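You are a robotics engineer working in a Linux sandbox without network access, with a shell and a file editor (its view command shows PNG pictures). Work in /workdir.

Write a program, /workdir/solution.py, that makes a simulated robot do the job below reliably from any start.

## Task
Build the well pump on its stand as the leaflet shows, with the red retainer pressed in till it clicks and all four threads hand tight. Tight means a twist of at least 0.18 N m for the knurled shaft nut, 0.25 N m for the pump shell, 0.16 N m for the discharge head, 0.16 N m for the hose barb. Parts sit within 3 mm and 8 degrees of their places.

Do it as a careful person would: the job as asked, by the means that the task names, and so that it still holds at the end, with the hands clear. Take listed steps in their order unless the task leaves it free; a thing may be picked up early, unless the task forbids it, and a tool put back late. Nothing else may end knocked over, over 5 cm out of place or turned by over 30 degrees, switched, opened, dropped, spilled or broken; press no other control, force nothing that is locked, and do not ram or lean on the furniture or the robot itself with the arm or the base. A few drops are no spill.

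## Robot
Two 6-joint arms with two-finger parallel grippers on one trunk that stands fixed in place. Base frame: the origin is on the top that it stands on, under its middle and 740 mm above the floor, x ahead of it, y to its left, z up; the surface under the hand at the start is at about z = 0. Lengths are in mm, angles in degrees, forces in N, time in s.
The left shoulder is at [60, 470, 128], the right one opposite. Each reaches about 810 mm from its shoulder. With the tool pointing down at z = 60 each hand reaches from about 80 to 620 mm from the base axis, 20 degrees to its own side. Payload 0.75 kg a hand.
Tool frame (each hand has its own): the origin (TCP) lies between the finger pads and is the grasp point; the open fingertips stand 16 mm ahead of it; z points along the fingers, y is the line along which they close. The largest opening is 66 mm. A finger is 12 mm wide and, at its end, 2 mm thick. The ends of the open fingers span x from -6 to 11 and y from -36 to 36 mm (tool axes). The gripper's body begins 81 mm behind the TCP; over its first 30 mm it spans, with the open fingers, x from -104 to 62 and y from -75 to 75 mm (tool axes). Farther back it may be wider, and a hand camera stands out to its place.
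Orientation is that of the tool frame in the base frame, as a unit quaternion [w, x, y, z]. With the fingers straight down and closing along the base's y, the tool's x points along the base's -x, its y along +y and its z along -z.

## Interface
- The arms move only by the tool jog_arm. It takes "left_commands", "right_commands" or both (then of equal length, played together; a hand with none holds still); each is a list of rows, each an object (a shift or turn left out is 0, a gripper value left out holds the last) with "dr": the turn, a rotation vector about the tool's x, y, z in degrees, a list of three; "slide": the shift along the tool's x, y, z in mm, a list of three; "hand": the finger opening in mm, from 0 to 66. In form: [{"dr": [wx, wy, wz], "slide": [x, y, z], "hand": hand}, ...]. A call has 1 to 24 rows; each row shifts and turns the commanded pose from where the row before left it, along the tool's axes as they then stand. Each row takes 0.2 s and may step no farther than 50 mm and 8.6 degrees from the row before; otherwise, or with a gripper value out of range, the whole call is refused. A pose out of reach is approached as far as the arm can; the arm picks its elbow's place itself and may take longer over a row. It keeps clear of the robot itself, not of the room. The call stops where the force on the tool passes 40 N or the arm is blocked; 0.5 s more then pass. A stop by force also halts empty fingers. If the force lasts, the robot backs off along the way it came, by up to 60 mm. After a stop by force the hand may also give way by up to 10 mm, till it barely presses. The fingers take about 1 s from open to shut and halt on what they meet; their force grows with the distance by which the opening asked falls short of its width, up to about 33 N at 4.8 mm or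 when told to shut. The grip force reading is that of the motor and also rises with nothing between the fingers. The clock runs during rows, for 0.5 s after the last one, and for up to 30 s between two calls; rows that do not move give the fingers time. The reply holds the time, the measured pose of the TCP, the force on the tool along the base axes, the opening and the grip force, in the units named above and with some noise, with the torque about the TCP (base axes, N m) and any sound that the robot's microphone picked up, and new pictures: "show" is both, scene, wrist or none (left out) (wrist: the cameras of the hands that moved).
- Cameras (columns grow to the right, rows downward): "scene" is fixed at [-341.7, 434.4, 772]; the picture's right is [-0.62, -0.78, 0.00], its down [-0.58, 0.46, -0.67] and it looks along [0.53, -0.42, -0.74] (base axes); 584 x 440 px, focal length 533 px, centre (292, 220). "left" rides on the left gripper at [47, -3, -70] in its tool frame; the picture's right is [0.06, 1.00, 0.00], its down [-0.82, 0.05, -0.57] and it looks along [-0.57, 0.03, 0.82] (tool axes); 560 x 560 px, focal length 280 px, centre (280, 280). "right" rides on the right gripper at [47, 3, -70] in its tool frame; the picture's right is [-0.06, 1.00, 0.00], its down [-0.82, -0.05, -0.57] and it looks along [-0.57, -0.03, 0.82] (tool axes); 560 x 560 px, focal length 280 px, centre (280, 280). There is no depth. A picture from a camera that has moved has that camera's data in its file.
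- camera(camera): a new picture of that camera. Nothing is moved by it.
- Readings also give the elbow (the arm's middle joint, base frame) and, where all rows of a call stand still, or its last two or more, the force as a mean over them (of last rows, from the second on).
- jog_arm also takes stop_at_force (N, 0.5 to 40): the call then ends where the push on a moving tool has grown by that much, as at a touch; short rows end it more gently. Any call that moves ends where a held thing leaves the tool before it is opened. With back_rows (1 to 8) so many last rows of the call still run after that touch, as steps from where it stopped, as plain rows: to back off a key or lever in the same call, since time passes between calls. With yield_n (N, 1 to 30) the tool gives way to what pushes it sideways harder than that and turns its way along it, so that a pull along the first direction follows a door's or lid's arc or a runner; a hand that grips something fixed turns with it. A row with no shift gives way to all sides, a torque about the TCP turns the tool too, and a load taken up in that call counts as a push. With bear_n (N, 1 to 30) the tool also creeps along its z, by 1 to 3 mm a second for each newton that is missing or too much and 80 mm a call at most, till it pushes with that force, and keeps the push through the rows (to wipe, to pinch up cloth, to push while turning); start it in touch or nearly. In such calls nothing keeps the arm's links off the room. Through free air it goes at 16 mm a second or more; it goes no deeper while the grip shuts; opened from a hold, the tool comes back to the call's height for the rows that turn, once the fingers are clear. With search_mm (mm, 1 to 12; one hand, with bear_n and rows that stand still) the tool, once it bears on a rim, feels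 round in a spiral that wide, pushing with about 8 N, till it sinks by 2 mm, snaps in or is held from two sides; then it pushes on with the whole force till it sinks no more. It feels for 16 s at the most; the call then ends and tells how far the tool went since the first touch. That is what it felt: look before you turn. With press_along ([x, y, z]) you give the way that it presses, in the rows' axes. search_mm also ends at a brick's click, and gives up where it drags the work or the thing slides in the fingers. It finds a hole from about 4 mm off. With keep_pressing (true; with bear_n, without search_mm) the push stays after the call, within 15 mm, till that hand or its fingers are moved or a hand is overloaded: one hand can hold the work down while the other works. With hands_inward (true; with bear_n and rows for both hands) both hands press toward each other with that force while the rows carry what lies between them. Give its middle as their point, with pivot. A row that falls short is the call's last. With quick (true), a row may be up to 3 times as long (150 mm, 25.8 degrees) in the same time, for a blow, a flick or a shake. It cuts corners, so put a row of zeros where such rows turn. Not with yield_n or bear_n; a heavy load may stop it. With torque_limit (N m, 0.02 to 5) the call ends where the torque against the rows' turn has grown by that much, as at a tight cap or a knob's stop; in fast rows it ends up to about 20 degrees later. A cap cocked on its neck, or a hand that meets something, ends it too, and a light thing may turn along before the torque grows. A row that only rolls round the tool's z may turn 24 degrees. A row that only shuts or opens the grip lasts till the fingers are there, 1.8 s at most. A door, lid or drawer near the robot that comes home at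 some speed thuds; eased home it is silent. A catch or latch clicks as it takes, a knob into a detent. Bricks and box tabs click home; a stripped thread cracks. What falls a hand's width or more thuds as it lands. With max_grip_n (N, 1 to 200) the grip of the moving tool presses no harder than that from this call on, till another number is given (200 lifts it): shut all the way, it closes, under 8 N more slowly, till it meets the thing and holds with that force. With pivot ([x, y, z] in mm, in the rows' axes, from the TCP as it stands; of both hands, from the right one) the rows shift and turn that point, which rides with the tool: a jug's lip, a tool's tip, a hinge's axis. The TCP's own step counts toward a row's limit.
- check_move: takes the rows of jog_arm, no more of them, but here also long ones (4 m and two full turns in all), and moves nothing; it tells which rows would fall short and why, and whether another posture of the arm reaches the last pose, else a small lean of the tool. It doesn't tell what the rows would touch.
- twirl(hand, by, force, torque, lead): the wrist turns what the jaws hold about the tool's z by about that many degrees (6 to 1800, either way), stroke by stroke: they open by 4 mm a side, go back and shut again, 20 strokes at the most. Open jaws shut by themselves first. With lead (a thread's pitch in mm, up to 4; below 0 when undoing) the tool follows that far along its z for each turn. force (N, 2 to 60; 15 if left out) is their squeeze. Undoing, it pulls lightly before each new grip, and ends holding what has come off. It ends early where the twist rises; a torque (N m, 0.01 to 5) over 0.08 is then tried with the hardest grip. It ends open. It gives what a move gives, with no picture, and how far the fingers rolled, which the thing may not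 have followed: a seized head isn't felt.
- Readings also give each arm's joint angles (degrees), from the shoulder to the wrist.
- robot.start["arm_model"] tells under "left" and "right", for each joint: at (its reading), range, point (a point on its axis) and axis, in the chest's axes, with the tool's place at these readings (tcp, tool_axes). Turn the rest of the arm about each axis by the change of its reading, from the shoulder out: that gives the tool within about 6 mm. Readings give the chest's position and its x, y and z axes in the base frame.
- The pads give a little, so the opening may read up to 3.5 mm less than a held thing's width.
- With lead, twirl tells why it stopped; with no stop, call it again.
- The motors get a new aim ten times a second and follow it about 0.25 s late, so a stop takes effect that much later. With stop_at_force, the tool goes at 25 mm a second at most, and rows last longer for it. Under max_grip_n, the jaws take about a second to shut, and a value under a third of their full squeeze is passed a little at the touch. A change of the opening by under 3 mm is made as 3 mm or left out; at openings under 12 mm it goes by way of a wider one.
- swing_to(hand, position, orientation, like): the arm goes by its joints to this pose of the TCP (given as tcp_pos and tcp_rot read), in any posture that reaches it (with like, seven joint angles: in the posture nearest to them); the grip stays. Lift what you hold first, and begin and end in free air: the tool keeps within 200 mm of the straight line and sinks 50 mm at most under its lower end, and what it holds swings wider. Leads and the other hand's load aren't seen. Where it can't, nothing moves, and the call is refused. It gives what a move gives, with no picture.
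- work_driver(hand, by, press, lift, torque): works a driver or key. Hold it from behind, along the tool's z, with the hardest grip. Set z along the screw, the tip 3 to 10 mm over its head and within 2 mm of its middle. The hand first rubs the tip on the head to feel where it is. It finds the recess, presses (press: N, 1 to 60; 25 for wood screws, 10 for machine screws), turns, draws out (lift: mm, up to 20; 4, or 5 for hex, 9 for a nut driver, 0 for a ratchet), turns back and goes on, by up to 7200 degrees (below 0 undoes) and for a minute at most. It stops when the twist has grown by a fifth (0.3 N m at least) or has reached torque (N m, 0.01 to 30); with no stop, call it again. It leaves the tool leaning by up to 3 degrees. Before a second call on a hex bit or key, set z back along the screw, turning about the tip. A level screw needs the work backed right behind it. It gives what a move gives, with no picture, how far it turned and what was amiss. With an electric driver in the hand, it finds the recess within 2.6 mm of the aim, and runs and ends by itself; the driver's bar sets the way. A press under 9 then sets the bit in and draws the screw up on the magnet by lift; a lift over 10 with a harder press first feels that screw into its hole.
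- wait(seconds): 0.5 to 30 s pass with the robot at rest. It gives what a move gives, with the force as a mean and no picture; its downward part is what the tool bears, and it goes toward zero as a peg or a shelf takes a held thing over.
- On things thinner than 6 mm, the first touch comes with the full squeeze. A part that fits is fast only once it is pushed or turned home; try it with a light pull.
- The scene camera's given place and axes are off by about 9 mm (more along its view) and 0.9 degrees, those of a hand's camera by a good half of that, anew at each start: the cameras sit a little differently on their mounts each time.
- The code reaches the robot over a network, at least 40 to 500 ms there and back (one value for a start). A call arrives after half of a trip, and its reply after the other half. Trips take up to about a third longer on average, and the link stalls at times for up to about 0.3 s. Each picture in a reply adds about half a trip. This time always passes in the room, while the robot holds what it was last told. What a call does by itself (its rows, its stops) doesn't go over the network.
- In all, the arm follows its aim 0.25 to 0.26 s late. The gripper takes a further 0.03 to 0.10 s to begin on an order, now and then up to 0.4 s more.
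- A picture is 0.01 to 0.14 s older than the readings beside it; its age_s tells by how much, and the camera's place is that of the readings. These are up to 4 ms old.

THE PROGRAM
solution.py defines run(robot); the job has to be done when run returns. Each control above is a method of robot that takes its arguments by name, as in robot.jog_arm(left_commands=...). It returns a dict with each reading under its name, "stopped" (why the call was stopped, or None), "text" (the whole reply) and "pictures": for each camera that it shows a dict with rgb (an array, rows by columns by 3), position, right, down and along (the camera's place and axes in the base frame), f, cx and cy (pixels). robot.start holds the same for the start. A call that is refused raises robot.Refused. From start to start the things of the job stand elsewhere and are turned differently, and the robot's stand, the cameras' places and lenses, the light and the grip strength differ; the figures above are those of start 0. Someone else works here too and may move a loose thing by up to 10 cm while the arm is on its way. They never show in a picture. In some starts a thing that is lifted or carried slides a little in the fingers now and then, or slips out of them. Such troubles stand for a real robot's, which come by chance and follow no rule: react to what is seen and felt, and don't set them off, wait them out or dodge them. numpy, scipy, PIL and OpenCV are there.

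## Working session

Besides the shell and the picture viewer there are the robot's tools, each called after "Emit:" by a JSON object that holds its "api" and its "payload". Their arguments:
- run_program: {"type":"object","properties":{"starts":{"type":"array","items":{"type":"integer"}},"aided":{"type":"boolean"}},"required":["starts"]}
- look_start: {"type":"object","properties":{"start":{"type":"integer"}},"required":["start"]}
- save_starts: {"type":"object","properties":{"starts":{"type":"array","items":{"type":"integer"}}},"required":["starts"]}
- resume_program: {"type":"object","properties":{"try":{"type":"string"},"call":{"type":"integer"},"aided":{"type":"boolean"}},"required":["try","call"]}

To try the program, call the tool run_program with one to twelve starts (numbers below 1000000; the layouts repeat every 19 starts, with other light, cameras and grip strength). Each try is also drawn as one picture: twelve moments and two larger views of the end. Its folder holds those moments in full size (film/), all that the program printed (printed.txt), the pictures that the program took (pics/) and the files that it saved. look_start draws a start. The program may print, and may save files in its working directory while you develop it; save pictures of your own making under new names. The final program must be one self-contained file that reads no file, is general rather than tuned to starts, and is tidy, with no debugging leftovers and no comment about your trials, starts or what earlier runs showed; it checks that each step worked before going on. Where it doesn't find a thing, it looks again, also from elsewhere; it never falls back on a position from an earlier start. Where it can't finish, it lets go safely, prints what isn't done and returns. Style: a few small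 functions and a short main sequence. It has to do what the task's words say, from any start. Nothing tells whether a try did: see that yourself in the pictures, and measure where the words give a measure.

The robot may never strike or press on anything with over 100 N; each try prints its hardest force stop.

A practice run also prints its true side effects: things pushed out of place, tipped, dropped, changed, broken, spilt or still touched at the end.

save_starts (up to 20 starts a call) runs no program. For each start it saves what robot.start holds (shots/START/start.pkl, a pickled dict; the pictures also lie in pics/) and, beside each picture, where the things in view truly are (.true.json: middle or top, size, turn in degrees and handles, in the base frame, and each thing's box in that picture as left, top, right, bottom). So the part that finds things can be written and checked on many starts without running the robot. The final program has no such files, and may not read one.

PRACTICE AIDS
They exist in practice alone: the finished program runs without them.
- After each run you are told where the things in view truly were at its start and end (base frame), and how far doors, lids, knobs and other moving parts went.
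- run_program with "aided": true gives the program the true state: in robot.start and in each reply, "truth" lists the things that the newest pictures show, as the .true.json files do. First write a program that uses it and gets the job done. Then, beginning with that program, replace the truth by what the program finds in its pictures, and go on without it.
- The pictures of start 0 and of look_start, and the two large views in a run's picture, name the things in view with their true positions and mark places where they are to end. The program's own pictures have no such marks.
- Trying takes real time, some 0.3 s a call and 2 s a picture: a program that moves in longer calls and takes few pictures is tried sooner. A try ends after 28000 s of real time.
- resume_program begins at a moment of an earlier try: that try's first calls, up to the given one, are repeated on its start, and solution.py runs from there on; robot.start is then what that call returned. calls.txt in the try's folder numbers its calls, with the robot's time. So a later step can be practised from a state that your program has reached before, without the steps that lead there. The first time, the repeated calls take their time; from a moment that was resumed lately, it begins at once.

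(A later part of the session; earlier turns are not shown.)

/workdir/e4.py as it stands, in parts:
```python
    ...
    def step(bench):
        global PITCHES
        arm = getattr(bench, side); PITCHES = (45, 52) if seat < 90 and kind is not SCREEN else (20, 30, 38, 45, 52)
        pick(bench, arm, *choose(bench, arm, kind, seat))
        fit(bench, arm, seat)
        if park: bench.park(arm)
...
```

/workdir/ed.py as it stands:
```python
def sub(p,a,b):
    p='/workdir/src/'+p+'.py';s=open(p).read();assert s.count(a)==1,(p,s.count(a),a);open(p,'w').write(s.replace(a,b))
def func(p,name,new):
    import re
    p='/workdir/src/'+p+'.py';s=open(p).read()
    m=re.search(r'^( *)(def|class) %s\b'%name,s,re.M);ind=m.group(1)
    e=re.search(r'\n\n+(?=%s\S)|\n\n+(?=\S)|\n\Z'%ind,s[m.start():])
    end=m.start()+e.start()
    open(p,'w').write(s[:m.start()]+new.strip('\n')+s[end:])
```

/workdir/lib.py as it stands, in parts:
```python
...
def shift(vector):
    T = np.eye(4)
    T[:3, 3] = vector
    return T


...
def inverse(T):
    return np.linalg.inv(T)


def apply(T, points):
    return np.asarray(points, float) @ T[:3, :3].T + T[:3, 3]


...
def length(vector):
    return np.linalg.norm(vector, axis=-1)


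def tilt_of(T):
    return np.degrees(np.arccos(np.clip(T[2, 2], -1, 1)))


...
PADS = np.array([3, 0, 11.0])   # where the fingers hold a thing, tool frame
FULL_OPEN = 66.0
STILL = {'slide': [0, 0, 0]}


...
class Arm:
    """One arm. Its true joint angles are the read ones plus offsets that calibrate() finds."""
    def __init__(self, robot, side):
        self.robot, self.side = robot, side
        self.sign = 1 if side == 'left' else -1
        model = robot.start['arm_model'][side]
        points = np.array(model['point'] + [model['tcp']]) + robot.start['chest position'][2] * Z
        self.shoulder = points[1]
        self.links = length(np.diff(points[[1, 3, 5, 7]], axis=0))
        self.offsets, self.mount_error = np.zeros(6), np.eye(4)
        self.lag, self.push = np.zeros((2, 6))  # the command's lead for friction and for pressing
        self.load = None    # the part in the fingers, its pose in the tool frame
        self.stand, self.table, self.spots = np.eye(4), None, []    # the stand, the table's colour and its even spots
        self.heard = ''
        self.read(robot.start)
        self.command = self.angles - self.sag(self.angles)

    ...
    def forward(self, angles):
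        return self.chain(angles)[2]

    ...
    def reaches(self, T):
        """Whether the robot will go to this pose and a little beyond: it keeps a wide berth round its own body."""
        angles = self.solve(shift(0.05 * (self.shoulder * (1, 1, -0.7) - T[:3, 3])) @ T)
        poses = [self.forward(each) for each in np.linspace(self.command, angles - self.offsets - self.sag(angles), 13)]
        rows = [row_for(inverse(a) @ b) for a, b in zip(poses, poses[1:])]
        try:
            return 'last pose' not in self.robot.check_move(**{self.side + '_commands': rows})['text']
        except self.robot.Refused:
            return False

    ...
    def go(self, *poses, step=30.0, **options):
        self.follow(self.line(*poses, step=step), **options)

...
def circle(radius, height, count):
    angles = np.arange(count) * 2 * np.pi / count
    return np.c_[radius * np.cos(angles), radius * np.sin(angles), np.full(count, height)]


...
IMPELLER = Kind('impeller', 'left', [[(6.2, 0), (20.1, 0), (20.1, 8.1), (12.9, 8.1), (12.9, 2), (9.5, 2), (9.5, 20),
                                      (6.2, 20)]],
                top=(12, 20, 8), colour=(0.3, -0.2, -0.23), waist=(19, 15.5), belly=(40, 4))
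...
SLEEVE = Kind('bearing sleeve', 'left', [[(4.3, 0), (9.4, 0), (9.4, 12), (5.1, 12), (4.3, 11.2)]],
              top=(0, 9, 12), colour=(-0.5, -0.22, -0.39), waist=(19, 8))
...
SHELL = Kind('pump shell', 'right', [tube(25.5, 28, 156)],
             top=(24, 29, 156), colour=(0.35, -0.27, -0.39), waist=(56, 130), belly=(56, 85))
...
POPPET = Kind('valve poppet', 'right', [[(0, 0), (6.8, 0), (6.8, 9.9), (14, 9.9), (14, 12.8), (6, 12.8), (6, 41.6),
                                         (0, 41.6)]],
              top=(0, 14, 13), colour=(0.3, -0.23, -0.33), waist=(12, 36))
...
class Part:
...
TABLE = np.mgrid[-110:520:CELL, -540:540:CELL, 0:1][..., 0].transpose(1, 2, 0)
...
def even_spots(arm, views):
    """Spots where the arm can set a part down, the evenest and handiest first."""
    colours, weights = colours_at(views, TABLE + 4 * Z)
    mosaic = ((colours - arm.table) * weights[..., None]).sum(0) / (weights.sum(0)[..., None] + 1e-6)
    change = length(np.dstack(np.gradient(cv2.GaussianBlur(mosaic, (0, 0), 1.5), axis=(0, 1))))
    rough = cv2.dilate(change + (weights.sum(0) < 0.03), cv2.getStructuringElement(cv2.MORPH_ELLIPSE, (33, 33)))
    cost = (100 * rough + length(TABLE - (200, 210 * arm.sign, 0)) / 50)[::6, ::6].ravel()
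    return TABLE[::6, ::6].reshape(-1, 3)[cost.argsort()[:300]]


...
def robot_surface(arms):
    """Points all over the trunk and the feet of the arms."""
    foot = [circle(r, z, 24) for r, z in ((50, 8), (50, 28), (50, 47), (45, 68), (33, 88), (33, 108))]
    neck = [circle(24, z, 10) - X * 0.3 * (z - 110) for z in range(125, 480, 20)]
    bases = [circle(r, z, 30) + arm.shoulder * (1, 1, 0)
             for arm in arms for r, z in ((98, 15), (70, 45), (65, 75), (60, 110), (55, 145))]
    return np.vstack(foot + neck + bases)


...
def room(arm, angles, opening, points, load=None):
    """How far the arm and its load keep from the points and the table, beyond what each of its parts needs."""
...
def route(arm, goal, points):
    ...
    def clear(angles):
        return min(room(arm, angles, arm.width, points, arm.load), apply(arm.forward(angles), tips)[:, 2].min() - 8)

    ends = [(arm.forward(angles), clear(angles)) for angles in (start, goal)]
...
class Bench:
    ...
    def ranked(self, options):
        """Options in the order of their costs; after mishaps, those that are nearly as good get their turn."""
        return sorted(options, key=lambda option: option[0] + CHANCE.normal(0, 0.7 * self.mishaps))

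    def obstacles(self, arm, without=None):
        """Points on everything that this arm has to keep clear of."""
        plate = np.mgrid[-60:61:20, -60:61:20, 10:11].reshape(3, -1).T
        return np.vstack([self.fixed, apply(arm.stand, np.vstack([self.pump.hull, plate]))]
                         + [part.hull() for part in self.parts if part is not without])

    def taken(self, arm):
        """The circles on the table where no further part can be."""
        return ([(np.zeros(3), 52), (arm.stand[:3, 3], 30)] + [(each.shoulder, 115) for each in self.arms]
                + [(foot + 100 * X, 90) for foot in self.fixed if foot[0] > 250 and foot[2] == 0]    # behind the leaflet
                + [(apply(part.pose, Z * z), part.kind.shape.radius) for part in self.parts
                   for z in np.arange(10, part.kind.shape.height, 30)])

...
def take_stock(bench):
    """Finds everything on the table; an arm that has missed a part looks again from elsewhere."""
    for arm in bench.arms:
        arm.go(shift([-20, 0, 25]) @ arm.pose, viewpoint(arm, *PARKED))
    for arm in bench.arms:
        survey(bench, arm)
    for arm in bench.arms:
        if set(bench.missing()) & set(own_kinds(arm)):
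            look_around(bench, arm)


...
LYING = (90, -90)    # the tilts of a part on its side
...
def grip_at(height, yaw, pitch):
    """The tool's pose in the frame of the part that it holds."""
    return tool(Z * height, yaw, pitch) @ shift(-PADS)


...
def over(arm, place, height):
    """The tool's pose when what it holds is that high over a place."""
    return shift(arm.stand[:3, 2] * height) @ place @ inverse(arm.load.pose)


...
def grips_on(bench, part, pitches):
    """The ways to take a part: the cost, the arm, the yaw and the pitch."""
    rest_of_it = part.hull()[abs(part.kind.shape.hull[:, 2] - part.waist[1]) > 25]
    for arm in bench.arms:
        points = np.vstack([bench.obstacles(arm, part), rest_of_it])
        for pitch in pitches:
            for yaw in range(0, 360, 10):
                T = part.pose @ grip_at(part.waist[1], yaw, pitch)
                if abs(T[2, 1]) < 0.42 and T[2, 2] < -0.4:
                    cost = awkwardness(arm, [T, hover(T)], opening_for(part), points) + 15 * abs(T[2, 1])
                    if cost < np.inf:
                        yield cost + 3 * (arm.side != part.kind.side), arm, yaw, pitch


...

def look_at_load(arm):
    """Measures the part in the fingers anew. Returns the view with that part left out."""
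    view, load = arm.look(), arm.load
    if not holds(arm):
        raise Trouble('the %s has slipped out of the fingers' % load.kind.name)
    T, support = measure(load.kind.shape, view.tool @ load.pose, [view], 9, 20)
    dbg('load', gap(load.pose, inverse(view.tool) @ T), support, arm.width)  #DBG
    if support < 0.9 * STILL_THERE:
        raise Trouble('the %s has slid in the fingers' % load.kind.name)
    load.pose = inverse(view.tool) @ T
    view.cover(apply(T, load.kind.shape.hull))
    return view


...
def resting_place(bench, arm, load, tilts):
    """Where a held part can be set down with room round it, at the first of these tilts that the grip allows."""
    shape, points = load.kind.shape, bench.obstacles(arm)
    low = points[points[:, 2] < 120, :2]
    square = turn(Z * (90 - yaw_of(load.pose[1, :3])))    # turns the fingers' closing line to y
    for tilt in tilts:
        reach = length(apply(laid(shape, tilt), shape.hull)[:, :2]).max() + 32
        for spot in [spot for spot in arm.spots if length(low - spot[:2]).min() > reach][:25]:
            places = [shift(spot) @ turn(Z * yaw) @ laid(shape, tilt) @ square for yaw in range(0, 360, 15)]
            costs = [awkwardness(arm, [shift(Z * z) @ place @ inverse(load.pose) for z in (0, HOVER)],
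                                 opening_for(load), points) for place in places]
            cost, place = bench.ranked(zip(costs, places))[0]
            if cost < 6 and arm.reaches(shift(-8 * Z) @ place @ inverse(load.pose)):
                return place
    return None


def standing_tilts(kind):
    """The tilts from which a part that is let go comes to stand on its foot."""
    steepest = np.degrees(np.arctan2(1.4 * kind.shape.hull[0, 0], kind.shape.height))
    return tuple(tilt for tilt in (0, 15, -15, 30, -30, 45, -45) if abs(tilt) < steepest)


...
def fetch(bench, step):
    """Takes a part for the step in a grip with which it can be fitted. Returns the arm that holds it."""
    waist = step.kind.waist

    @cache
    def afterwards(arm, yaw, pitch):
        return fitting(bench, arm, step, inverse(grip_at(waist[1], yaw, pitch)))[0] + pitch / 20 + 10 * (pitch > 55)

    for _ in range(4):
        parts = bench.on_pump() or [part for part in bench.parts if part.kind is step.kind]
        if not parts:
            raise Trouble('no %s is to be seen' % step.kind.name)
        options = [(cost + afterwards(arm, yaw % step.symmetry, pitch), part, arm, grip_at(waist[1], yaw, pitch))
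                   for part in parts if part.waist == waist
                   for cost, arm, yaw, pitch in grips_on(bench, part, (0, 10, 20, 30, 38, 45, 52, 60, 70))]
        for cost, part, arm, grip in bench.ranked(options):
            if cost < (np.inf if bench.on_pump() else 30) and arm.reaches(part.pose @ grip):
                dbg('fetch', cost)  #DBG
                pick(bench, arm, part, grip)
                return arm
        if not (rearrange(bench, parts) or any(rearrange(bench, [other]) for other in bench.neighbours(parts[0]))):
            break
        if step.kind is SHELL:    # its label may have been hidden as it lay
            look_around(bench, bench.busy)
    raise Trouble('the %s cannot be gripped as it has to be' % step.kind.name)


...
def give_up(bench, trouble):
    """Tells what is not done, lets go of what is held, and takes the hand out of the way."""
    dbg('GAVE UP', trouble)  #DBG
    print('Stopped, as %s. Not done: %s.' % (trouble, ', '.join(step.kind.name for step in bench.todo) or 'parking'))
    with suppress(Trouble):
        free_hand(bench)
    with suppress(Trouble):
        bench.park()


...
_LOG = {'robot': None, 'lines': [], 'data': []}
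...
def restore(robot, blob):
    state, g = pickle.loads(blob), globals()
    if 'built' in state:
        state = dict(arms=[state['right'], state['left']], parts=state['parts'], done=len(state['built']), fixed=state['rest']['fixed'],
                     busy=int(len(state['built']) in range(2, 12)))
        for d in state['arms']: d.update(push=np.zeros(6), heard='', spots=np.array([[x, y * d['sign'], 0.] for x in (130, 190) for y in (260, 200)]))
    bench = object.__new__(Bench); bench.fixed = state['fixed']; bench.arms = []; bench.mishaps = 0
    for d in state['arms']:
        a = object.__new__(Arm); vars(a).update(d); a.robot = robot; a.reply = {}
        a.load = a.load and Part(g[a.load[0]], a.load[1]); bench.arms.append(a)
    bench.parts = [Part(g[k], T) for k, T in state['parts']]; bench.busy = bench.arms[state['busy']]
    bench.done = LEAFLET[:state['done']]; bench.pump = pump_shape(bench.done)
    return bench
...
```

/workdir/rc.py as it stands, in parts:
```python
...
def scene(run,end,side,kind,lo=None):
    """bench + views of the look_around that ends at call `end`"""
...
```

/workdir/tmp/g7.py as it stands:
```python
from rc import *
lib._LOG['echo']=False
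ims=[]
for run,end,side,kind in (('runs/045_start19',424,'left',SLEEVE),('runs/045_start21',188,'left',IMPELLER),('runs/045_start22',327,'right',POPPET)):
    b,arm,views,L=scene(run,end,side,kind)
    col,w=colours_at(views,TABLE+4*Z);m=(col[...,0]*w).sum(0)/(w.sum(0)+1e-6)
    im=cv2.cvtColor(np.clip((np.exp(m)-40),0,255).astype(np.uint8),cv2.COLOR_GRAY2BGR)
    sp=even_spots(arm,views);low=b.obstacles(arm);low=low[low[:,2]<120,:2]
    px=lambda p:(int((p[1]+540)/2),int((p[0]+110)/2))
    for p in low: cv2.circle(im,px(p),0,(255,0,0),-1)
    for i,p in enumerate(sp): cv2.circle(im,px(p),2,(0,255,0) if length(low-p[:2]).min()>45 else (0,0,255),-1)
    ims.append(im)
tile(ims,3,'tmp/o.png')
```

View /workdir/tmp/o.png

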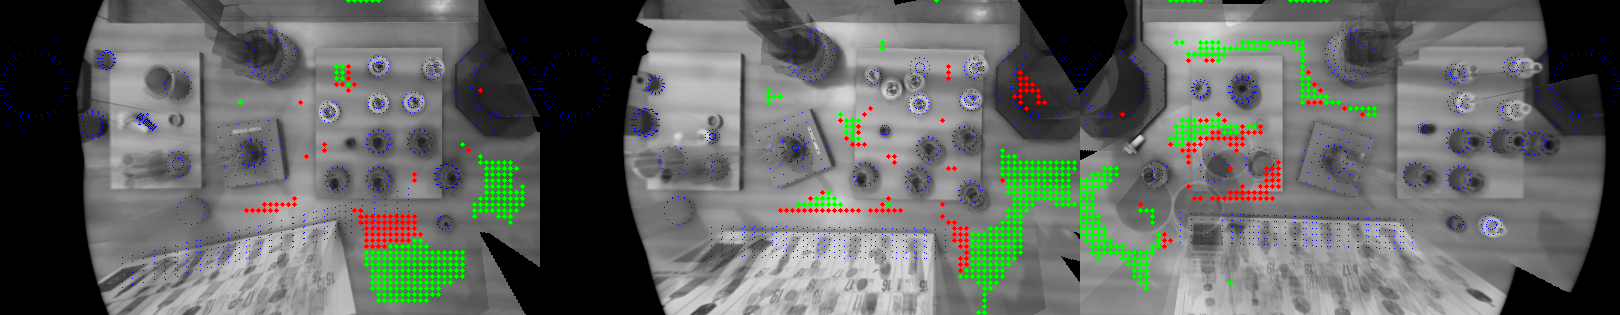

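```bash
cd /workdir && cat > tmp/edit7.py <<'E'
from ed import *
sub('f_find','''    cost = (100 * rough + length(TABLE - (200, 210 * arm.sign, 0)) / 50)[::6, ::6].ravel()
    return TABLE[::6, ::6].reshape(-1, 3)[cost.argsort()[:300]]
''','''    spots, rough = TABLE[::8, ::8].reshape(-1, 3), rough[::8, ::8].ravel()
    spots = spots[np.argsort(100 * rough + length(spots - (200, 210 * arm.sign, 0)) / 50)]
    return spots[(abs(spots[:, 0] - 170) < 170) & (abs(length(spots - arm.foot) - 330) < 330 - BERTH - 15)][:300]
''')
sub('b_arm','''        self.shoulder = points[1]
''','''        self.shoulder, self.foot = points[1], points[1] * (1, 1, 0)
''')
sub('b_arm','shift(0.05 * (self.shoulder * (1, 1, -0.7) - T[:3, 3]))','shift(0.05 * (self.foot - T[:3, 3]) - 5 * Z)')
sub('b_arm','FULL_OPEN = 66.0\n','FULL_OPEN = 66.0\nBERTH = 175.0    # the robot may refuse to bring a hand nearer than this to the foot of its arm\n')
sub('g_plan','circle(r, z, 30) + arm.shoulder * (1, 1, 0)','circle(r, z, 30) + arm.foot')
sub('g_plan','''        return min(room(arm, angles, arm.width, points, arm.load), apply(arm.forward(angles), tips)[:, 2].min() - 8)
''','''        T = arm.forward(angles)
        return min(room(arm, angles, arm.width, points, arm.load), apply(T, tips)[:, 2].min() - 8,
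                   length(T[:3, 3] - arm.foot) - BERTH + 15)
''')
sub('h_bench','(each.shoulder, 115)','(each.foot, 125)')
sub('i_hand','''        for pitch in pitches:
''','''        for pitch in (pitch for pitch in pitches if abs(pitch) <= 90 or is_widest):
''')
sub('i_hand','''    for arm in bench.arms:
        points = np.vstack([bench.obstacles(arm, part), rest_of_it])''','''    is_widest = part.waist[0] > 1.8 * part.kind.shape.radius    # else the fingers cannot get past its foot
    for arm in bench.arms:
        points = np.vstack([bench.obstacles(arm, part), rest_of_it])''')
sub('i_hand','''        for spot in [spot for spot in arm.spots if length(low - spot[:2]).min() > reach][:25]:
''','''        free = [(k / 10, spot) for k, spot in enumerate(arm.spots) if length(low - spot[:2]).min() > reach]
        for _, spot in bench.ranked(free)[:30]:
''')
sub('i_hand','''    look_at_load(arm)
    arm.go(over(arm, place, 25), step=8)''','''    with suppress(Trouble):
        look_at_load(arm)
    arm.go(over(arm, place, 25), step=8)''')
sub('j_build','''            break
        if step.kind is SHELL:''','''            bench.parts.remove(parts[0])    # to be looked for anew
            break
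        if step.kind is SHELL:''')
sub('z_dev',"a.robot = robot; a.reply = {}","a.robot = robot; a.reply = {}; a.foot = a.shoulder * (1, 1, 0)")
E
./py tmp/edit7.py && python build.py && ./py tmp/g7.py && cat > tmp/g8.py <<'E'
from rc import *
import time
lib._LOG['echo']=False
Arm.reaches=lambda s,T:True
for run,end,side,kind in (('runs/045_start19',424,'left',SLEEVE),('runs/045_start21',188,'left',IMPELLER),('runs/045_start22',327,'right',POPPET)):
    b,arm,views,L=scene(run,end,side,kind);arm.spots=even_spots(arm,views)
    for pitch in (0,20,45,52,-40,130):
        t=time.time();p=resting_place(b,arm,Part(kind,inverse(grip_at(kind.waist[1],0,pitch)),kind.waist),standing_tilts(kind)+LYING)
        print(kind.name,pitch,None if p is None else (p[:3,3],round(tilt_of(p))),'%.1fs'%(time.time()-t))
E
./py tmp/g8.py
```

```text
bearing sleeve 0 (array([290. , 420. ,  -0.5]), 0) 0.0s
bearing sleeve 20 (array([290. , 420. ,  -0.5]), 0) 0.0s
bearing sleeve 45 (array([290. , 420. ,  -0.5]), 0) 0.0s
bearing sleeve 52 (array([288.9, 421.1,   2. ]), 15) 0.4s
bearing sleeve -40 (array([291.5, 419.6,   2. ]), 15) 0.8s
bearing sleeve 130 (array([285.8, 424.2,   9.5]), 90) 1.3s
impeller 0 (array([290. , 404. ,  -0.5]), 0) 0.0s
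impeller 20 (array([290. , 404. ,  -0.5]), 0) 0.0s
impeller 45 (array([290. , 404. ,  -0.5]), 0) 0.0s
impeller 52 (array([306. , 420. ,  -0.5]), 0) 0.1s
impeller -40 (array([292.5, 403.3,   4.7]), 15) 0.8s
impeller 130 (array([298.7, 409. ,  20. ]), 90) 1.2s
valve poppet 0 (array([ 146. , -220. ,   -0.5]), 0) 0.0s
valve poppet 20 (array([ 146. , -220. ,   -0.5]), 0) 0.0s
valve poppet 45 (array([ 146. , -220. ,   -0.5]), 0) 0.0s
valve poppet 52 (array([ 146. , -220. ,   -0.5]), 0) 0.0s
valve poppet -40 (array([ 146. , -220. ,   -0.5]), 0) 0.0s
valve poppet 130 (array([  92.4, -110. ,   14. ]), 90) 0.2s
```

View /workdir/tmp/o.png

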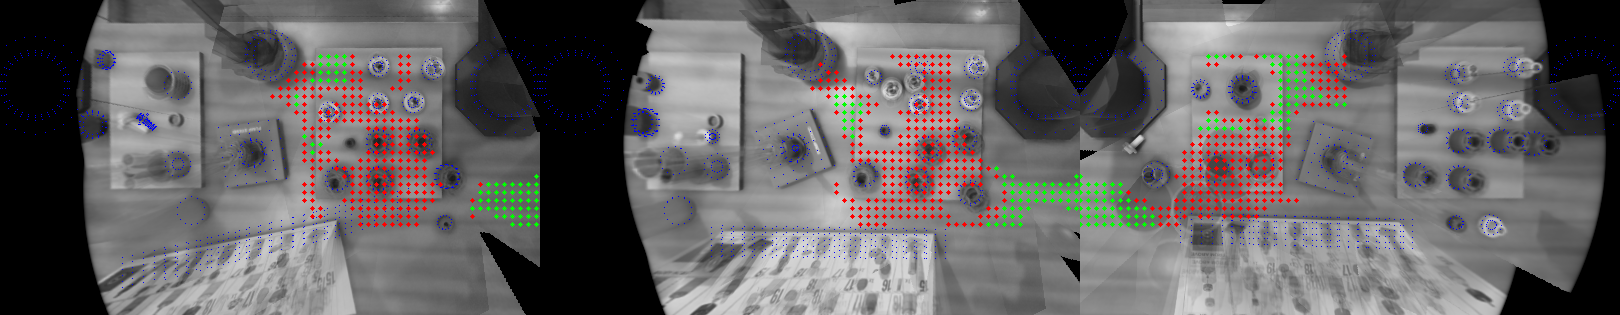

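```bash
cd /workdir && cat > tmp/edit8.py <<'E'
from ed import *
sub('f_find','''    return spots[(abs(spots[:, 0] - 170) < 170) & (abs(length(spots - arm.foot) - 330) < 330 - BERTH - 15)][:300]
''','''    within = (abs(spots - (170, 220 * arm.sign, 0)) < (170, 230, 1)).all(1) & (length(spots - arm.foot) > BERTH + 15)
    return spots[within][:300]
''')
E
./py tmp/edit8.py && python build.py && cp -r src bak/src_046
```

```text
(no output)
```

Emit:
{"api": "run_program", "payload": {"starts": [61,69,58,63,68,75,57,59,60,62,64,66], "aided": true}}

```text
start 61: the program ran to its end; ended at 1596 s after 897 calls; force stops 0; side effects: none; picture: runs/046_start61/film.png
truly, at the start (base frame, mm): pump stand middle [210.0, -36.0, 93.0], turned 19.0 degrees; impeller middle [97.0, 297.0, 18.0], turned -90.0 degrees; diffuser middle [267.0, 358.0, 16.0], turned -178.0 degrees; impeller middle [97.0, 215.0, 18.0], turned -90.0 degrees; diffuser middle [247.0, 215.0, 19.0], turned -90.0 degrees; impeller middle [57.0, 145.0, 18.0], turned -14.0 degrees; diffuser middle [247.0, 133.0, 19.0], turned -90.0 degrees; impeller middle [23.0, 297.0, 18.0], turned -90.0 degrees; diffuser middle [164.0, 323.0, 19.0], turned -135.0 degrees; impeller middle [23.0, 215.0, 18.0], turned -90.0 degrees; diffuser middle [173.0, 215.0, 19.0], turned -90.0 degrees; inlet screen middle [2.0, -173.0, 21.0], turned 156.0 degrees; bearing sleeve middle [169.0, 167.0, 14.0], turned 9.0 degrees; valve poppet middle [160.0, -334.0, 21.0], turned 115.0 degrees; knurled shaft nut middle [-1.0, 81.0, 11.0], turned 165.0 degrees; pump shell middle [225.0, -270.0, 86.0], turned -90.0 degrees
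truly, at the end (base frame, mm): pump stand middle [210.0, -36.0, 93.0], turned 16.0 degrees; diffuser middle [209.0, -36.0, 68.0], turned -31.0 degrees; diffuser middle [210.0, -35.0, 108.0], turned 17.0 degrees; diffuser middle [210.0, -35.0, 88.0], turned 177.0 degrees; impeller middle [210.0, -36.0, 150.0], turned 75.0 degrees; diffuser middle [210.0, -35.0, 148.0], turned 82.0 degrees; diffuser middle [210.0, -35.0, 128.0], turned 127.0 degrees; inlet screen middle [210.0, -36.0, 31.0], turned 115.0 degrees; bearing sleeve middle [210.0, -35.0, 166.0], turned -7.0 degrees; knurled shaft nut middle [210.0, -36.0, 178.0], turned 150.0 degrees; pump shell middle [210.0, -36.0, 122.0], turned -138.0 degrees; discharge head middle [210.0, -36.0, 211.0], turned -102.0 degrees; valve retainer middle [210.0, -36.0, 233.0], turned 52.0 degrees; hose barb middle [210.0, -36.0, 249.0], turned 90.0 degrees; casing board middle [135.0, -225.0, 7.0], turned -90.0 degrees; stage board middle [135.0, 215.0, 4.0], turned -90.0 degrees
Trying again: the shaft nut cannot be gripped as it has to be
Trying again: there is no free way for the left arm
The shaft nut took a twist of 0.47 N m.
The pump shell took a twist of 0.70 N m.
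The discharge head took a twist of 0.39 N m.
The hose barb took a twist of 0.44 N m.
The pump is built.

start 69: the simulator could not run this start; take another

start 58: the program ran to its end; ended at 1805 s after 883 calls; force stops 1, the hardest at 46 N; side effects: none; picture: runs/046_start58/film.png
truly, at the start (base frame, mm): pump stand middle [156.0, -13.0, 93.0], turned 154.0 degrees; impeller middle [111.0, 324.0, 18.0], turned 97.0 degrees; diffuser middle [238.0, 358.0, 16.0], turned 87.0 degrees; impeller middle [102.0, 207.0, 18.0], turned -50.0 degrees; diffuser middle [247.0, 215.0, 19.0], turned -90.0 degrees; impeller middle [97.0, 133.0, 18.0], turned -90.0 degrees; diffuser middle [247.0, 133.0, 19.0], turned -90.0 degrees; impeller middle [23.0, 297.0, 18.0], turned -90.0 degrees; diffuser middle [173.0, 297.0, 19.0], turned -90.0 degrees; impeller middle [23.0, 215.0, 18.0], turned -90.0 degrees; diffuser middle [173.0, 215.0, 19.0], turned -90.0 degrees; inlet screen middle [44.0, -171.0, 21.0], turned -92.0 degrees; bearing sleeve middle [141.0, 117.0, 14.0], turned 11.0 degrees; valve poppet middle [134.0, -173.0, 29.0], turned -92.0 degrees; knurled shaft nut middle [-2.0, 164.0, 14.0], turned -159.0 degrees; pump shell middle [199.0, -348.0, 28.0], turned 2.0 degrees
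truly, at the end (base frame, mm): pump stand middle [156.0, -14.0, 93.0], turned 154.0 degrees; diffuser middle [157.0, -14.0, 148.0], turned 99.0 degrees; diffuser middle [157.0, -14.0, 108.0], turned 133.0 degrees; diffuser middle [157.0, -14.0, 68.0], turned 73.0 degrees; diffuser middle [156.0, -14.0, 128.0], turned 112.0 degrees; diffuser middle [157.0, -14.0, 88.0], turned -175.0 degrees; inlet screen middle [156.0, -14.0, 31.0], turned 44.0 degrees; bearing sleeve middle [155.0, -13.0, 166.0], turned 66.0 degrees; valve poppet middle [156.0, -13.0, 225.0], turned -86.0 degrees; knurled shaft nut middle [156.0, -14.0, 178.0], turned 15.0 degrees; pump shell middle [156.0, -14.0, 122.0], turned -34.0 degrees; discharge head middle [156.0, -14.0, 211.0], turned -147.0 degrees; hose barb middle [156.0, -14.0, 249.0], turned -71.0 degrees; stage board middle [135.0, 215.0, 4.0], turned -90.0 degrees; casing board middle [133.0, -218.0, 7.0], turned -92.0 degrees; well pump leaflet middle [451.0, -77.0, 133.0], turned -81.0 degrees
Trying again: the impeller is not where it was
Trying again: the impeller has not stayed where it was put
The shaft nut took a twist of 0.45 N m.
The pump shell took a twist of 0.59 N m.
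The discharge head took a twist of 0.48 N m.
The hose barb took a twist of 0.38 N m.
The pump is built.

start 63: the program ran to its end; ended at 1892 s after 837 calls; force stops 1, the hardest at 41 N; side effects: none; picture: runs/046_start63/film.png
truly, at the start (base frame, mm): pump stand middle [200.0, -13.0, 93.0], turned -83.0 degrees; impeller middle [97.0, 297.0, 18.0], turned -90.0 degrees; diffuser middle [232.0, 326.0, 19.0], turned 70.0 degrees; impeller middle [97.0, 215.0, 18.0], turned -90.0 degrees; diffuser middle [247.0, 215.0, 19.0], turned -90.0 degrees; diffuser middle [247.0, 133.0, 19.0], turned -90.0 degrees; impeller middle [37.0, 326.0, 18.0], turned 163.0 degrees; diffuser middle [155.0, 298.0, 19.0], turned -90.0 degrees; impeller middle [23.0, 215.0, 18.0], turned -90.0 degrees; diffuser middle [173.0, 215.0, 19.0], turned -90.0 degrees; inlet screen middle [1.0, -155.0, 19.0], turned -160.0 degrees; bearing sleeve middle [187.0, 144.0, 14.0], turned -20.0 degrees; valve poppet middle [135.0, -180.0, 29.0], turned -90.0 degrees; knurled shaft nut middle [23.0, 133.0, 14.0], turned -90.0 degrees; pump shell middle [201.0, -329.0, 34.0], turned -166.0 degrees; discharge head middle [135.0, -270.0, 29.0], turned -90.0 degrees
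truly, at the end (base frame, mm): pump stand middle [200.0, -13.0, 93.0], turned -83.0 degrees; diffuser middle [200.0, -13.0, 128.0], turned -114.0 degrees; diffuser middle [200.0, -13.0, 88.0], turned -2.0 degrees; diffuser middle [200.0, -13.0, 68.0], turned 118.0 degrees; impeller middle [200.0, -14.0, 150.0], turned 36.0 degrees; diffuser middle [200.0, -13.0, 148.0], turned 36.0 degrees; diffuser middle [200.0, -13.0, 108.0], turned 137.0 degrees; inlet screen middle [200.0, -14.0, 31.0], turned 62.0 degrees; knurled shaft nut middle [200.0, -13.0, 178.0], turned -180.0 degrees; pump shell middle [200.0, -13.0, 122.0], turned 165.0 degrees; discharge head middle [200.0, -13.0, 211.0], turned -93.0 degrees; hose barb middle [200.0, -13.0, 249.0], turned -83.0 degrees; casing board middle [135.0, -225.0, 7.0], turned -90.0 degrees; stage board middle [135.0, 215.0, 4.0], turned -90.0 degrees; well pump leaflet middle [450.0, -51.0, 133.0], turned -95.0 degrees
Trying again: the impeller is not home
The shaft nut took a twist of 0.48 N m.
The pump shell took a twist of 0.68 N m.
The discharge head took a twist of 0.37 N m.
The hose barb took a twist of 0.37 N m.
The pump is built.

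start 68: the simulator could not run this start; take another

start 75: the simulator could not run this start; take another

start 57: the program ran to its end; ended at 1411 s after 783 calls; force stops 1, the hardest at 41 N; side effects: none; picture: runs/046_start57/film.png
truly, at the start (base frame, mm): pump stand middle [195.0, -36.0, 93.0], turned -82.0 degrees; impeller middle [95.0, 284.0, 18.0], turned 66.0 degrees; diffuser middle [243.0, 352.0, 17.0], turned 162.0 degrees; impeller middle [97.0, 215.0, 18.0], turned -90.0 degrees; diffuser middle [247.0, 215.0, 19.0], turned -90.0 degrees; impeller middle [114.0, 119.0, 18.0], turned 12.0 degrees; diffuser middle [247.0, 133.0, 19.0], turned -90.0 degrees; impeller middle [29.0, 321.0, 18.0], turned -173.0 degrees; diffuser middle [173.0, 297.0, 19.0], turned -90.0 degrees; impeller middle [23.0, 215.0, 18.0], turned -90.0 degrees; diffuser middle [173.0, 215.0, 19.0], turned -90.0 degrees; inlet screen middle [61.0, -181.0, 21.0], turned -61.0 degrees; bearing sleeve middle [173.0, 160.0, 14.0], turned 19.0 degrees; valve poppet middle [129.0, -181.0, 29.0], turned -89.0 degrees; knurled shaft nut middle [-12.0, 127.0, 14.0], turned 169.0 degrees; pump shell middle [220.0, -269.0, 86.0], turned -89.0 degrees
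truly, at the end (base frame, mm): pump stand middle [189.0, -30.0, 93.0], turned -89.0 degrees; diffuser middle [189.0, -30.0, 148.0], turned 173.0 degrees; diffuser middle [189.0, -30.0, 88.0], turned -29.0 degrees; diffuser middle [189.0, -30.0, 68.0], turned 121.0 degrees; diffuser middle [189.0, -30.0, 128.0], turned 112.0 degrees; diffuser middle [189.0, -30.0, 108.0], turned 132.0 degrees; inlet screen middle [189.0, -31.0, 31.0], turned 89.0 degrees; bearing sleeve middle [188.0, -30.0, 166.0], turned 9.0 degrees; valve poppet middle [190.0, -30.0, 225.0], turned -139.0 degrees; knurled shaft nut middle [189.0, -30.0, 178.0], turned 167.0 degrees; pump shell middle [189.0, -30.0, 122.0], turned -78.0 degrees; discharge head middle [189.0, -30.0, 211.0], turned -120.0 degrees; valve retainer middle [189.0, -30.0, 233.0], turned 93.0 degrees; hose barb middle [189.0, -30.0, 249.0], turned -75.0 degrees; stage board middle [135.0, 215.0, 4.0], turned -90.0 degrees; casing board middle [129.0, -226.0, 7.0], turned -89.0 degrees
The shaft nut took a twist of 0.46 N m.
The pump shell took a twist of 0.49 N m.
The discharge head took a twist of 0.50 N m.
The hose barb took a twist of 0.50 N m.
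The pump is built.

start 59: the program ran to its end; ended at 1808 s after 819 calls; force stops 0; side effects: none; picture: runs/046_start59/film.png
truly, at the start (base frame, mm): pump stand middle [186.0, -30.0, 93.0], turned -158.0 degrees; impeller middle [87.0, 317.0, 18.0], turned 131.0 degrees; diffuser middle [271.0, 321.0, 19.0], turned -152.0 degrees; impeller middle [96.0, 216.0, 18.0], turned -91.0 degrees; diffuser middle [246.0, 214.0, 19.0], turned -91.0 degrees; impeller middle [95.0, 134.0, 18.0], turned -91.0 degrees; diffuser middle [237.0, 110.0, 19.0], turned 146.0 degrees; impeller middle [22.0, 325.0, 18.0], turned -89.0 degrees; diffuser middle [163.0, 308.0, 19.0], turned -2.0 degrees; impeller middle [22.0, 216.0, 18.0], turned -91.0 degrees; diffuser middle [183.0, 236.0, 19.0], turned 178.0 degrees; inlet screen middle [-20.0, -186.0, 18.0], turned -105.0 degrees; bearing sleeve middle [148.0, 148.0, 14.0], turned 105.0 degrees; valve poppet middle [165.0, -190.0, 29.0], turned 139.0 degrees; knurled shaft nut middle [43.0, 126.0, 14.0], turned 37.0 degrees; pump shell middle [225.0, -270.0, 86.0], turned -90.0 degrees
truly, at the end (base frame, mm): pump stand middle [183.0, -28.0, 93.0], turned -163.0 degrees; diffuser middle [183.0, -28.0, 128.0], turned -146.0 degrees; diffuser middle [183.0, -28.0, 108.0], turned 114.0 degrees; diffuser middle [183.0, -28.0, 68.0], turned -17.0 degrees; impeller middle [183.0, -28.0, 150.0], turned 75.0 degrees; diffuser middle [183.0, -28.0, 148.0], turned -176.0 degrees; diffuser middle [183.0, -28.0, 88.0], turned 64.0 degrees; inlet screen middle [183.0, -28.0, 31.0], turned -118.0 degrees; bearing sleeve middle [183.0, -28.0, 166.0], turned 100.0 degrees; valve poppet middle [184.0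, -28.0, 225.0], turned 123.0 degrees; knurled shaft nut middle [183.0, -28.0, 178.0], turned -6.0 degrees; pump shell middle [183.0, -28.0, 122.0], turned -66.0 degrees; discharge head middle [183.0, -28.0, 211.0], turned -10.0 degrees; hose barb middle [183.0, -28.0, 249.0], turned -71.0 degrees; casing board middle [135.0, -225.0, 7.0], turned -90.0 degrees; stage board middle [134.0, 215.0, 4.0], turned -91.0 degrees
Trying again: the impeller slipped out of the fingers
Trying again: the impeller is not where it was
The shaft nut took a twist of 0.43 N m.
Trying again: the pump shell slipped out of the fingers
The pump shell took a twist of 0.89 N m.
The discharge head took a twist of 0.66 N m.
The hose barb took a twist of 0.78 N m.
The pump is built.

start 60: the program ran to its end; ended at 1506 s after 762 calls; force stops 1, the hardest at 43 N; side effects: none; picture: runs/046_start60/film.png
truly, at the start (base frame, mm): pump stand middle [208.0, -32.0, 93.0], turned 163.0 degrees; impeller middle [113.0, 314.0, 18.0], turned 172.0 degrees; diffuser middle [180.0, 367.0, 11.0], turned 1.0 degrees; impeller middle [97.0, 215.0, 18.0], turned -90.0 degrees; diffuser middle [247.0, 215.0, 19.0], turned -90.0 degrees; impeller middle [77.0, 148.0, 18.0], turned 117.0 degrees; diffuser middle [258.0, 131.0, 19.0], turned 145.0 degrees; impeller middle [27.0, 327.0, 18.0], turned -78.0 degrees; diffuser middle [173.0, 297.0, 19.0], turned -90.0 degrees; impeller middle [40.0, 210.0, 18.0], turned 85.0 degrees; diffuser middle [173.0, 215.0, 19.0], turned -90.0 degrees; inlet screen middle [6.0, -148.0, 19.0], turned -39.0 degrees; bearing sleeve middle [148.0, 144.0, 14.0], turned -65.0 degrees; valve poppet middle [135.0, -180.0, 29.0], turned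 -90.0 degrees; knurled shaft nut middle [23.0, 133.0, 14.0], turned -90.0 degrees; pump shell middle [225.0, -270.0, 86.0], turned -90.0 degrees
truly, at the end (base frame, mm): pump stand middle [208.0, -33.0, 93.0], turned 162.0 degrees; diffuser middle [207.0, -34.0, 148.0], turned -166.0 degrees; diffuser middle [208.0, -33.0, 88.0], turned -4.0 degrees; diffuser middle [208.0, -33.0, 68.0], turned 9.0 degrees; diffuser middle [208.0, -34.0, 128.0], turned 113.0 degrees; diffuser middle [208.0, -34.0, 108.0], turned 134.0 degrees; inlet screen middle [207.0, -33.0, 31.0], turned -167.0 degrees; bearing sleeve middle [208.0, -33.0, 166.0], turned -72.0 degrees; valve poppet middle [208.0, -33.0, 225.0], turned -120.0 degrees; knurled shaft nut middle [208.0, -33.0, 178.0], turned -138.0 degrees; pump shell middle [208.0, -33.0, 122.0], turned -138.0 degrees; discharge head middle [208.0, -33.0, 211.0], turned 43.0 degrees; hose barb middle [208.0, -33.0, 249.0], turned -74.0 degrees; casing board middle [135.0, -226.0, 7.0], turned -90.0 degrees; stage board middle [135.0, 215.0, 4.0], turned -90.0 degrees; well pump leaflet middle [422.0, -117.0, 133.0], turned -92.0 degrees
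The shaft nut took a twist of 0.43 N m.
The pump shell took a twist of 0.69 N m.
The discharge head took a twist of 0.36 N m.
The hose barb took a twist of 0.84 N m.
The pump is built.

start 62: the program ran to its end; ended at 1772 s after 910 calls; force stops 0; side effects: none; picture: runs/046_start62/film.png
truly, at the start (base frame, mm): pump stand middle [154.0, -28.0, 93.0], turned -69.0 degrees; impeller middle [105.0, 270.0, 18.0], turned -133.0 degrees; diffuser middle [247.0, 297.0, 19.0], turned -90.0 degrees; impeller middle [92.0, 201.0, 18.0], turned -61.0 degrees; diffuser middle [247.0, 215.0, 19.0], turned -90.0 degrees; impeller middle [97.0, 133.0, 18.0], turned -90.0 degrees; diffuser middle [360.0, 230.0, 11.0], turned 115.0 degrees; impeller middle [40.0, 285.0, 18.0], turned 1.0 degrees; diffuser middle [173.0, 297.0, 19.0], turned -90.0 degrees; impeller middle [23.0, 215.0, 18.0], turned -90.0 degrees; diffuser middle [173.0, 215.0, 19.0], turned -90.0 degrees; inlet screen middle [-16.0, -159.0, 18.0], turned -180.0 degrees; bearing sleeve middle [211.0, 149.0, 14.0], turned -51.0 degrees; valve poppet middle [135.0, -180.0, 29.0], turned -90.0 degrees; knurled shaft nut middle [-14.0, 151.0, 14.0], turned 101.0 degrees; pump shell middle [225.0, -270.0, 86.0], turned -90.0 degrees
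truly, at the end (base frame, mm): pump stand middle [151.0, -26.0, 93.0], turned -73.0 degrees; diffuser middle [150.0, -26.0, 128.0], turned -129.0 degrees; diffuser middle [150.0, -26.0, 88.0], turned 144.0 degrees; diffuser middle [150.0, -26.0, 108.0], turned 51.0 degrees; impeller middle [151.0, -26.0, 150.0], turned 166.0 degrees; diffuser middle [150.0, -26.0, 148.0], turned 110.0 degrees; diffuser middle [150.0, -26.0, 68.0], turned 93.0 degrees; inlet screen middle [151.0, -27.0, 31.0], turned 158.0 degrees; bearing sleeve middle [151.0, -27.0, 166.0], turned -117.0 degrees; valve poppet middle [151.0, -26.0, 225.0], turned -63.0 degrees; knurled shaft nut middle [151.0, -26.0, 178.0], turned -32.0 degrees; pump shell middle [151.0, -26.0, 122.0], turned -73.0 degrees; discharge head middle [151.0, -26.0, 211.0], turned -87.0 degrees; hose barb middle [151.0, -26.0, 249.0], turned -68.0 degrees; casing board middle [135.0, -225.0, 7.0], turned -90.0 degrees; stage board middle [135.0, 215.0, 4.0], turned -90.0 degrees
Trying again: the impeller is not home
Trying again: the impeller slipped out of the fingers
Trying again: the impeller is not home
Trying again: the impeller is not home
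The shaft nut took a twist of 0.47 N m.
The pump shell took a twist of 0.49 N m.
The discharge head took a twist of 0.56 N m.
The hose barb took a twist of 0.38 N m.
The pump is built.

start 64: the program ran to its end; ended at 1639 s after 806 calls; force stops 1, the hardest at 44 N; side effects: none; picture: runs/046_start64/film.png
truly, at the start (base frame, mm): pump stand middle [144.0, -29.0, 93.0], turned 159.0 degrees; impeller middle [86.0, 272.0, 18.0], turned 169.0 degrees; diffuser middle [293.0, 350.0, 15.0], turned 59.0 degrees; impeller middle [97.0, 215.0, 18.0], turned -90.0 degrees; diffuser middle [247.0, 215.0, 19.0], turned -90.0 degrees; impeller middle [113.0, 109.0, 18.0], turned 17.0 degrees; diffuser middle [263.0, 151.0, 19.0], turned 83.0 degrees; impeller middle [23.0, 297.0, 18.0], turned -90.0 degrees; diffuser middle [173.0, 297.0, 19.0], turned -90.0 degrees; impeller middle [23.0, 215.0, 18.0], turned -90.0 degrees; diffuser middle [181.0, 211.0, 19.0], turned -11.0 degrees; inlet screen middle [-26.0, -198.0, 17.0], turned -69.0 degrees; bearing sleeve middle [164.0, 118.0, 14.0], turned -69.0 degrees; valve poppet middle [148.0, -204.0, 29.0], turned 139.0 degrees; knurled shaft nut middle [23.0, 133.0, 14.0], turned -90.0 degrees; pump shell middle [225.0, -270.0, 86.0], turned -90.0 degrees
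truly, at the end (base frame, mm): pump stand middle [144.0, -29.0, 93.0], turned 159.0 degrees; diffuser middle [144.0, -30.0, 68.0], turned -152.0 degrees; diffuser middle [144.0, -30.0, 128.0], turned -125.0 degrees; diffuser middle [144.0, -30.0, 108.0], turned 79.0 degrees; impeller middle [144.0, -29.0, 150.0], turned 35.0 degrees; diffuser middle [144.0, -30.0, 148.0], turned 108.0 degrees; diffuser middle [144.0, -30.0, 88.0], turned -123.0 degrees; inlet screen middle [144.0, -29.0, 31.0], turned -82.0 degrees; bearing sleeve middle [144.0, -29.0, 166.0], turned -44.0 degrees; valve poppet middle [144.0, -29.0, 225.0], turned 135.0 degrees; knurled shaft nut middle [144.0, -29.0, 178.0], turned -126.0 degrees; pump shell middle [144.0, -29.0, 122.0], turned -68.0 degrees; discharge head middle [144.0, -29.0, 211.0], turned -151.0 degrees; hose barb middle [144.0, -29.0, 249.0], turned -66.0 degrees; stage board middle [135.0, 215.0, 4.0], turned -90.0 degrees; casing board middle [135.0, -225.0, 7.0], turned -90.0 degrees
The shaft nut took a twist of 0.51 N m.
The pump shell took a twist of 0.60 N m.
The discharge head took a twist of 0.35 N m.
The hose barb took a twist of 0.63 N m.
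The pump is built.

start 66: the simulator could not run this start; take another
```

```bash
cd /workdir; ls runs | grep 046; for n in 66 68 69 75; do ls -la runs/046_start$n 2>/dev/null | head -12; done; free -m; cat st.py; python st.py 046
```

```text
046_start57
046_start58
046_start59
046_start60
046_start61
046_start62
046_start63
046_start64
046_start66
046_start68
046_start69
046_start75
total 148
drwxr-xr-x   4 agent agent  4096 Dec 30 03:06 .
drwxr-xr-x 113 agent agent  4096 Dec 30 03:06 ..
drwxr-xr-x   2 agent agent 36864 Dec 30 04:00 .link
drwxr-xr-x   2 agent agent 12288 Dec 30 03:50 pics
-rw-r--r--   1 agent agent    87 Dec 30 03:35 printed.txt
-rw-r--r--   1 agent agent 85010 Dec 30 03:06 solution.py
total 148
drwxr-xr-x   4 agent agent  4096 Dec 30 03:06 .
drwxr-xr-x 113 agent agent  4096 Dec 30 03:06 ..
drwxr-xr-x   2 agent agent 36864 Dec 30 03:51 .link
drwxr-xr-x   2 agent agent 12288 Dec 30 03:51 pics
-rw-r--r--   1 agent agent   354 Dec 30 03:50 printed.txt
-rw-r--r--   1 agent agent 85010 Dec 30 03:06 solution.py
total 148
drwxr-xr-x   4 agent agent  4096 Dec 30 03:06 .
drwxr-xr-x 113 agent agent  4096 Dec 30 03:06 ..
drwxr-xr-x   2 agent agent 36864 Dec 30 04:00 .link
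drwxr-xr-x   2 agent agent 12288 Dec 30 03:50 pics
-rw-r--r--   1 agent agent   134 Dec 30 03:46 printed.txt
-rw-r--r--   1 agent agent 85010 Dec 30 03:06 solution.py
total 180
drwxr-xr-x   4 agent agent  4096 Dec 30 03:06 .
drwxr-xr-x 113 agent agent  4096 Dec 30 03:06 ..
drwxr-xr-x   2 agent agent 69632 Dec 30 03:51 .link
drwxr-xr-x   2 agent agent 12288 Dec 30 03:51 pics
-rw-r--r--   1 agent agent   235 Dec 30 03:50 printed.txt
-rw-r--r--   1 agent agent 85010 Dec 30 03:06 solution.py
               total        used        free      shared  buff/cache   available
Mem:            3984         309        3749          13          98        3674
Swap:              0           0           0
"""st.py RUNNO: per start: step times, catches, twists, low supports"""
import sys,re,glob
for f in sorted(glob.glob('runs/%s_start*/dbg.txt'%sys.argv[1]),key=lambda f:int(re.search(r'start(\d+)',f)[1])):
    step='';ev=[];tw={};low={};t0=0;times=[];fmax={};prev=None
    for l in open(f):
        w=l.split()
        if len(w)<3: continue
        if w[2]=='=====': step=w[3];t=int(w[1][:-1]);times.append(t-t0);t0=t
        if w[2] in('CAUGHT',): ev.append('%s@%s C%s'%(step,w[0],w[3]))
        if w[2]=='CUT' and 'torque' not in l: ev.append('%s@%s CUT'%(step,w[0]))
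        if w[2]=='TROUBLE': ev.append('%s@%s T:%s'%(step,w[0],' '.join(w[4:])[-34:]))
        if w[2]=='set': ev.append('%s@%s set'%(step,w[0]))
        if w[2]=='SOUND': ev.append(w[3])
        if w[2]=='twist': tw.setdefault(step,[]).append(float(w[4]))
        if w[2]=='press':
            z=float(re.findall(r'\[([^\]]*)\]',l)[0].split()[2]);F=float(l.split(']')[2].split()[0])
            if prev and prev-z>5 and step in('s1','s3','s5','s7','s9'): fmax[step]=max(fmax.get(step,0),F)
            prev=z
        if w[2] in('look','load','stand','released'):
            s=float(l.split(']')[-1].split()[0])
            if s<low.get(w[2],(9,))[0]: low[w[2]]=(s,step+'@'+w[0])
    print(f.split('/')[1],'| twist',{k:'%.2f/%d'%(v[-1],len(v)) for k,v in tw.items()},'| slide',[round(v) for v in fmax.values()],'|',' '.join('%s %.2f %s'%(k,*v) for k,v in low.items()))
    print('    ','; '.join(ev))
    if '-t' in sys.argv: print('    ',times)
046_start57 | twist {'s12': '0.47/6', 's13': '0.53/16', 's14': '0.75/14', 's17': '0.82/7'} | slide [13, 13, 10, 14, 6] | stand -172.54 @12 look 0.51 s6@225 load 0.52 s2@102 released 0.47 s6@249
     s9@331 CUT; s13@494 C155.81; s13@504 C156.31; s15@672 C212.25; s15@678 C211.77; snap
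046_start58 | twist {'s12': '0.45/13', 's13': '0.66/12', 's14': '0.48/4', 's17': '0.38/7'} | slide [13, 22, 18, 10, 27] | look 0.07 s3@139 load 0.49 s11@432 stand 0.34 s9@378 released 0.00 s9@364
     s3@139 T:impeller is not where it was; s3@186 CUT; s9@364 T:er has not stayed where it was put; s13@549 set; s13@590 C155.90; snap
046_start59 | twist {'s12': '0.44/3', 's13': '0.90/9', 's14': '0.73/13', 's17': '0.93/9'} | slide [26, 16, 11, 11, 0] | look 0.14 s9@353 load 0.47 s8@307 stand 0.39 s13@527 released 0.54 s6@270
     s2@130 C61.75; s4@197 C83.24; s8@319 C123.49; s9@336 CUT; s9@336 T:mpeller slipped out of the fingers; s9@353 T:impeller is not where it was; s13@512 CUT; s13@512 T:p shell slipped out of the fingers; s15@685 C223.91; s15@697 C211.46; s15@703 C211.90; s15@709 C212.32; s15@715 C212.32; snap
046_start60 | twist {'s12': '0.43/4', 's13': '0.81/13', 's14': '0.36/16', 's17': '0.92/5'} | slide [7, 16, 9, 23, 20] | look 0.48 s7@244 load 0.57 s6@222 stand 0.49 s8@278 released 0.49 s6@240
     s7@268 CUT; s13@473 C155.77; s15@630 C212.32; s15@636 C212.69; s15@641 C211.18; s15@646 C212.08; s15@652 C212.79; s15@658 C211.92; s15@664 C213.60; snap
046_start61 | twist {'s12': '0.53/10', 's13': '0.80/2', 's14': '0.56/12', 's17': '0.51/4'} | slide [18, 11, 21, 12, 8] | stand -70.55 @22 look 0.55 s17@838 load 0.53 s17@843 released 0.51 s6@255
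     s12@475 T: cannot be gripped as it has to be; s12@496 T:is no free way for the left arm; s12@497 set; s13@614 C156.95; s13@625 C155.47; s13@636 C155.49; s13@644 C155.29; s15@792 C222.64; snap
046_start62 | twist {'s12': '0.59/14', 's13': '0.58/16', 's14': '0.80/7', 's17': '0.74/5'} | slide [13, 21, 13, 17, 0] | stand -160.14 @22 look 0.47 s9@440 load 0.42 s8@333 released 0.46 s4@186
     s7@286 T:impeller is not home; s8@330 C123.72; s8@341 C123.36; s8@351 C122.81; s8@363 C123.02; s9@383 CUT; s9@383 T:mpeller slipped out of the fingers; s9@423 T:impeller is not home; s9@451 T:impeller is not home; s12@546 CUT; s15@777 C212.18; s15@784 C212.77; s16@803 set; snap
046_start63 | twist {'s12': '0.56/16', 's13': '0.68/3', 's14': '0.37/5', 's17': '0.38/13'} | slide [11, 18, 14, 13, 14] | stand -172.97 @12 look 0.46 s2@127 load 0.51 s5@228 released 0.49 s8@340
     s1@85 CUT; s1@88 T:impeller is not home; s12@422 C185.73; s13@519 set; s13@556 C156.00; s13@567 C156.03; s13@576 C159.75; s13@586 C156.67; s13@595 C156.28; snap
046_start64 | twist {'s12': '0.52/16', 's13': '0.73/2', 's14': '0.54/16', 's17': '0.91/6'} | slide [17, 21, 4, 12, 25] | look 0.46 s0@27 load 0.41 s11@397 stand 0.40 s9@346 released 0.45 s4@198
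     s3@162 CUT; s9@343 C153.20; s11@406 C184.15; s13@526 C154.45; s15@676 C223.62; s15@688 C210.26; snap
```

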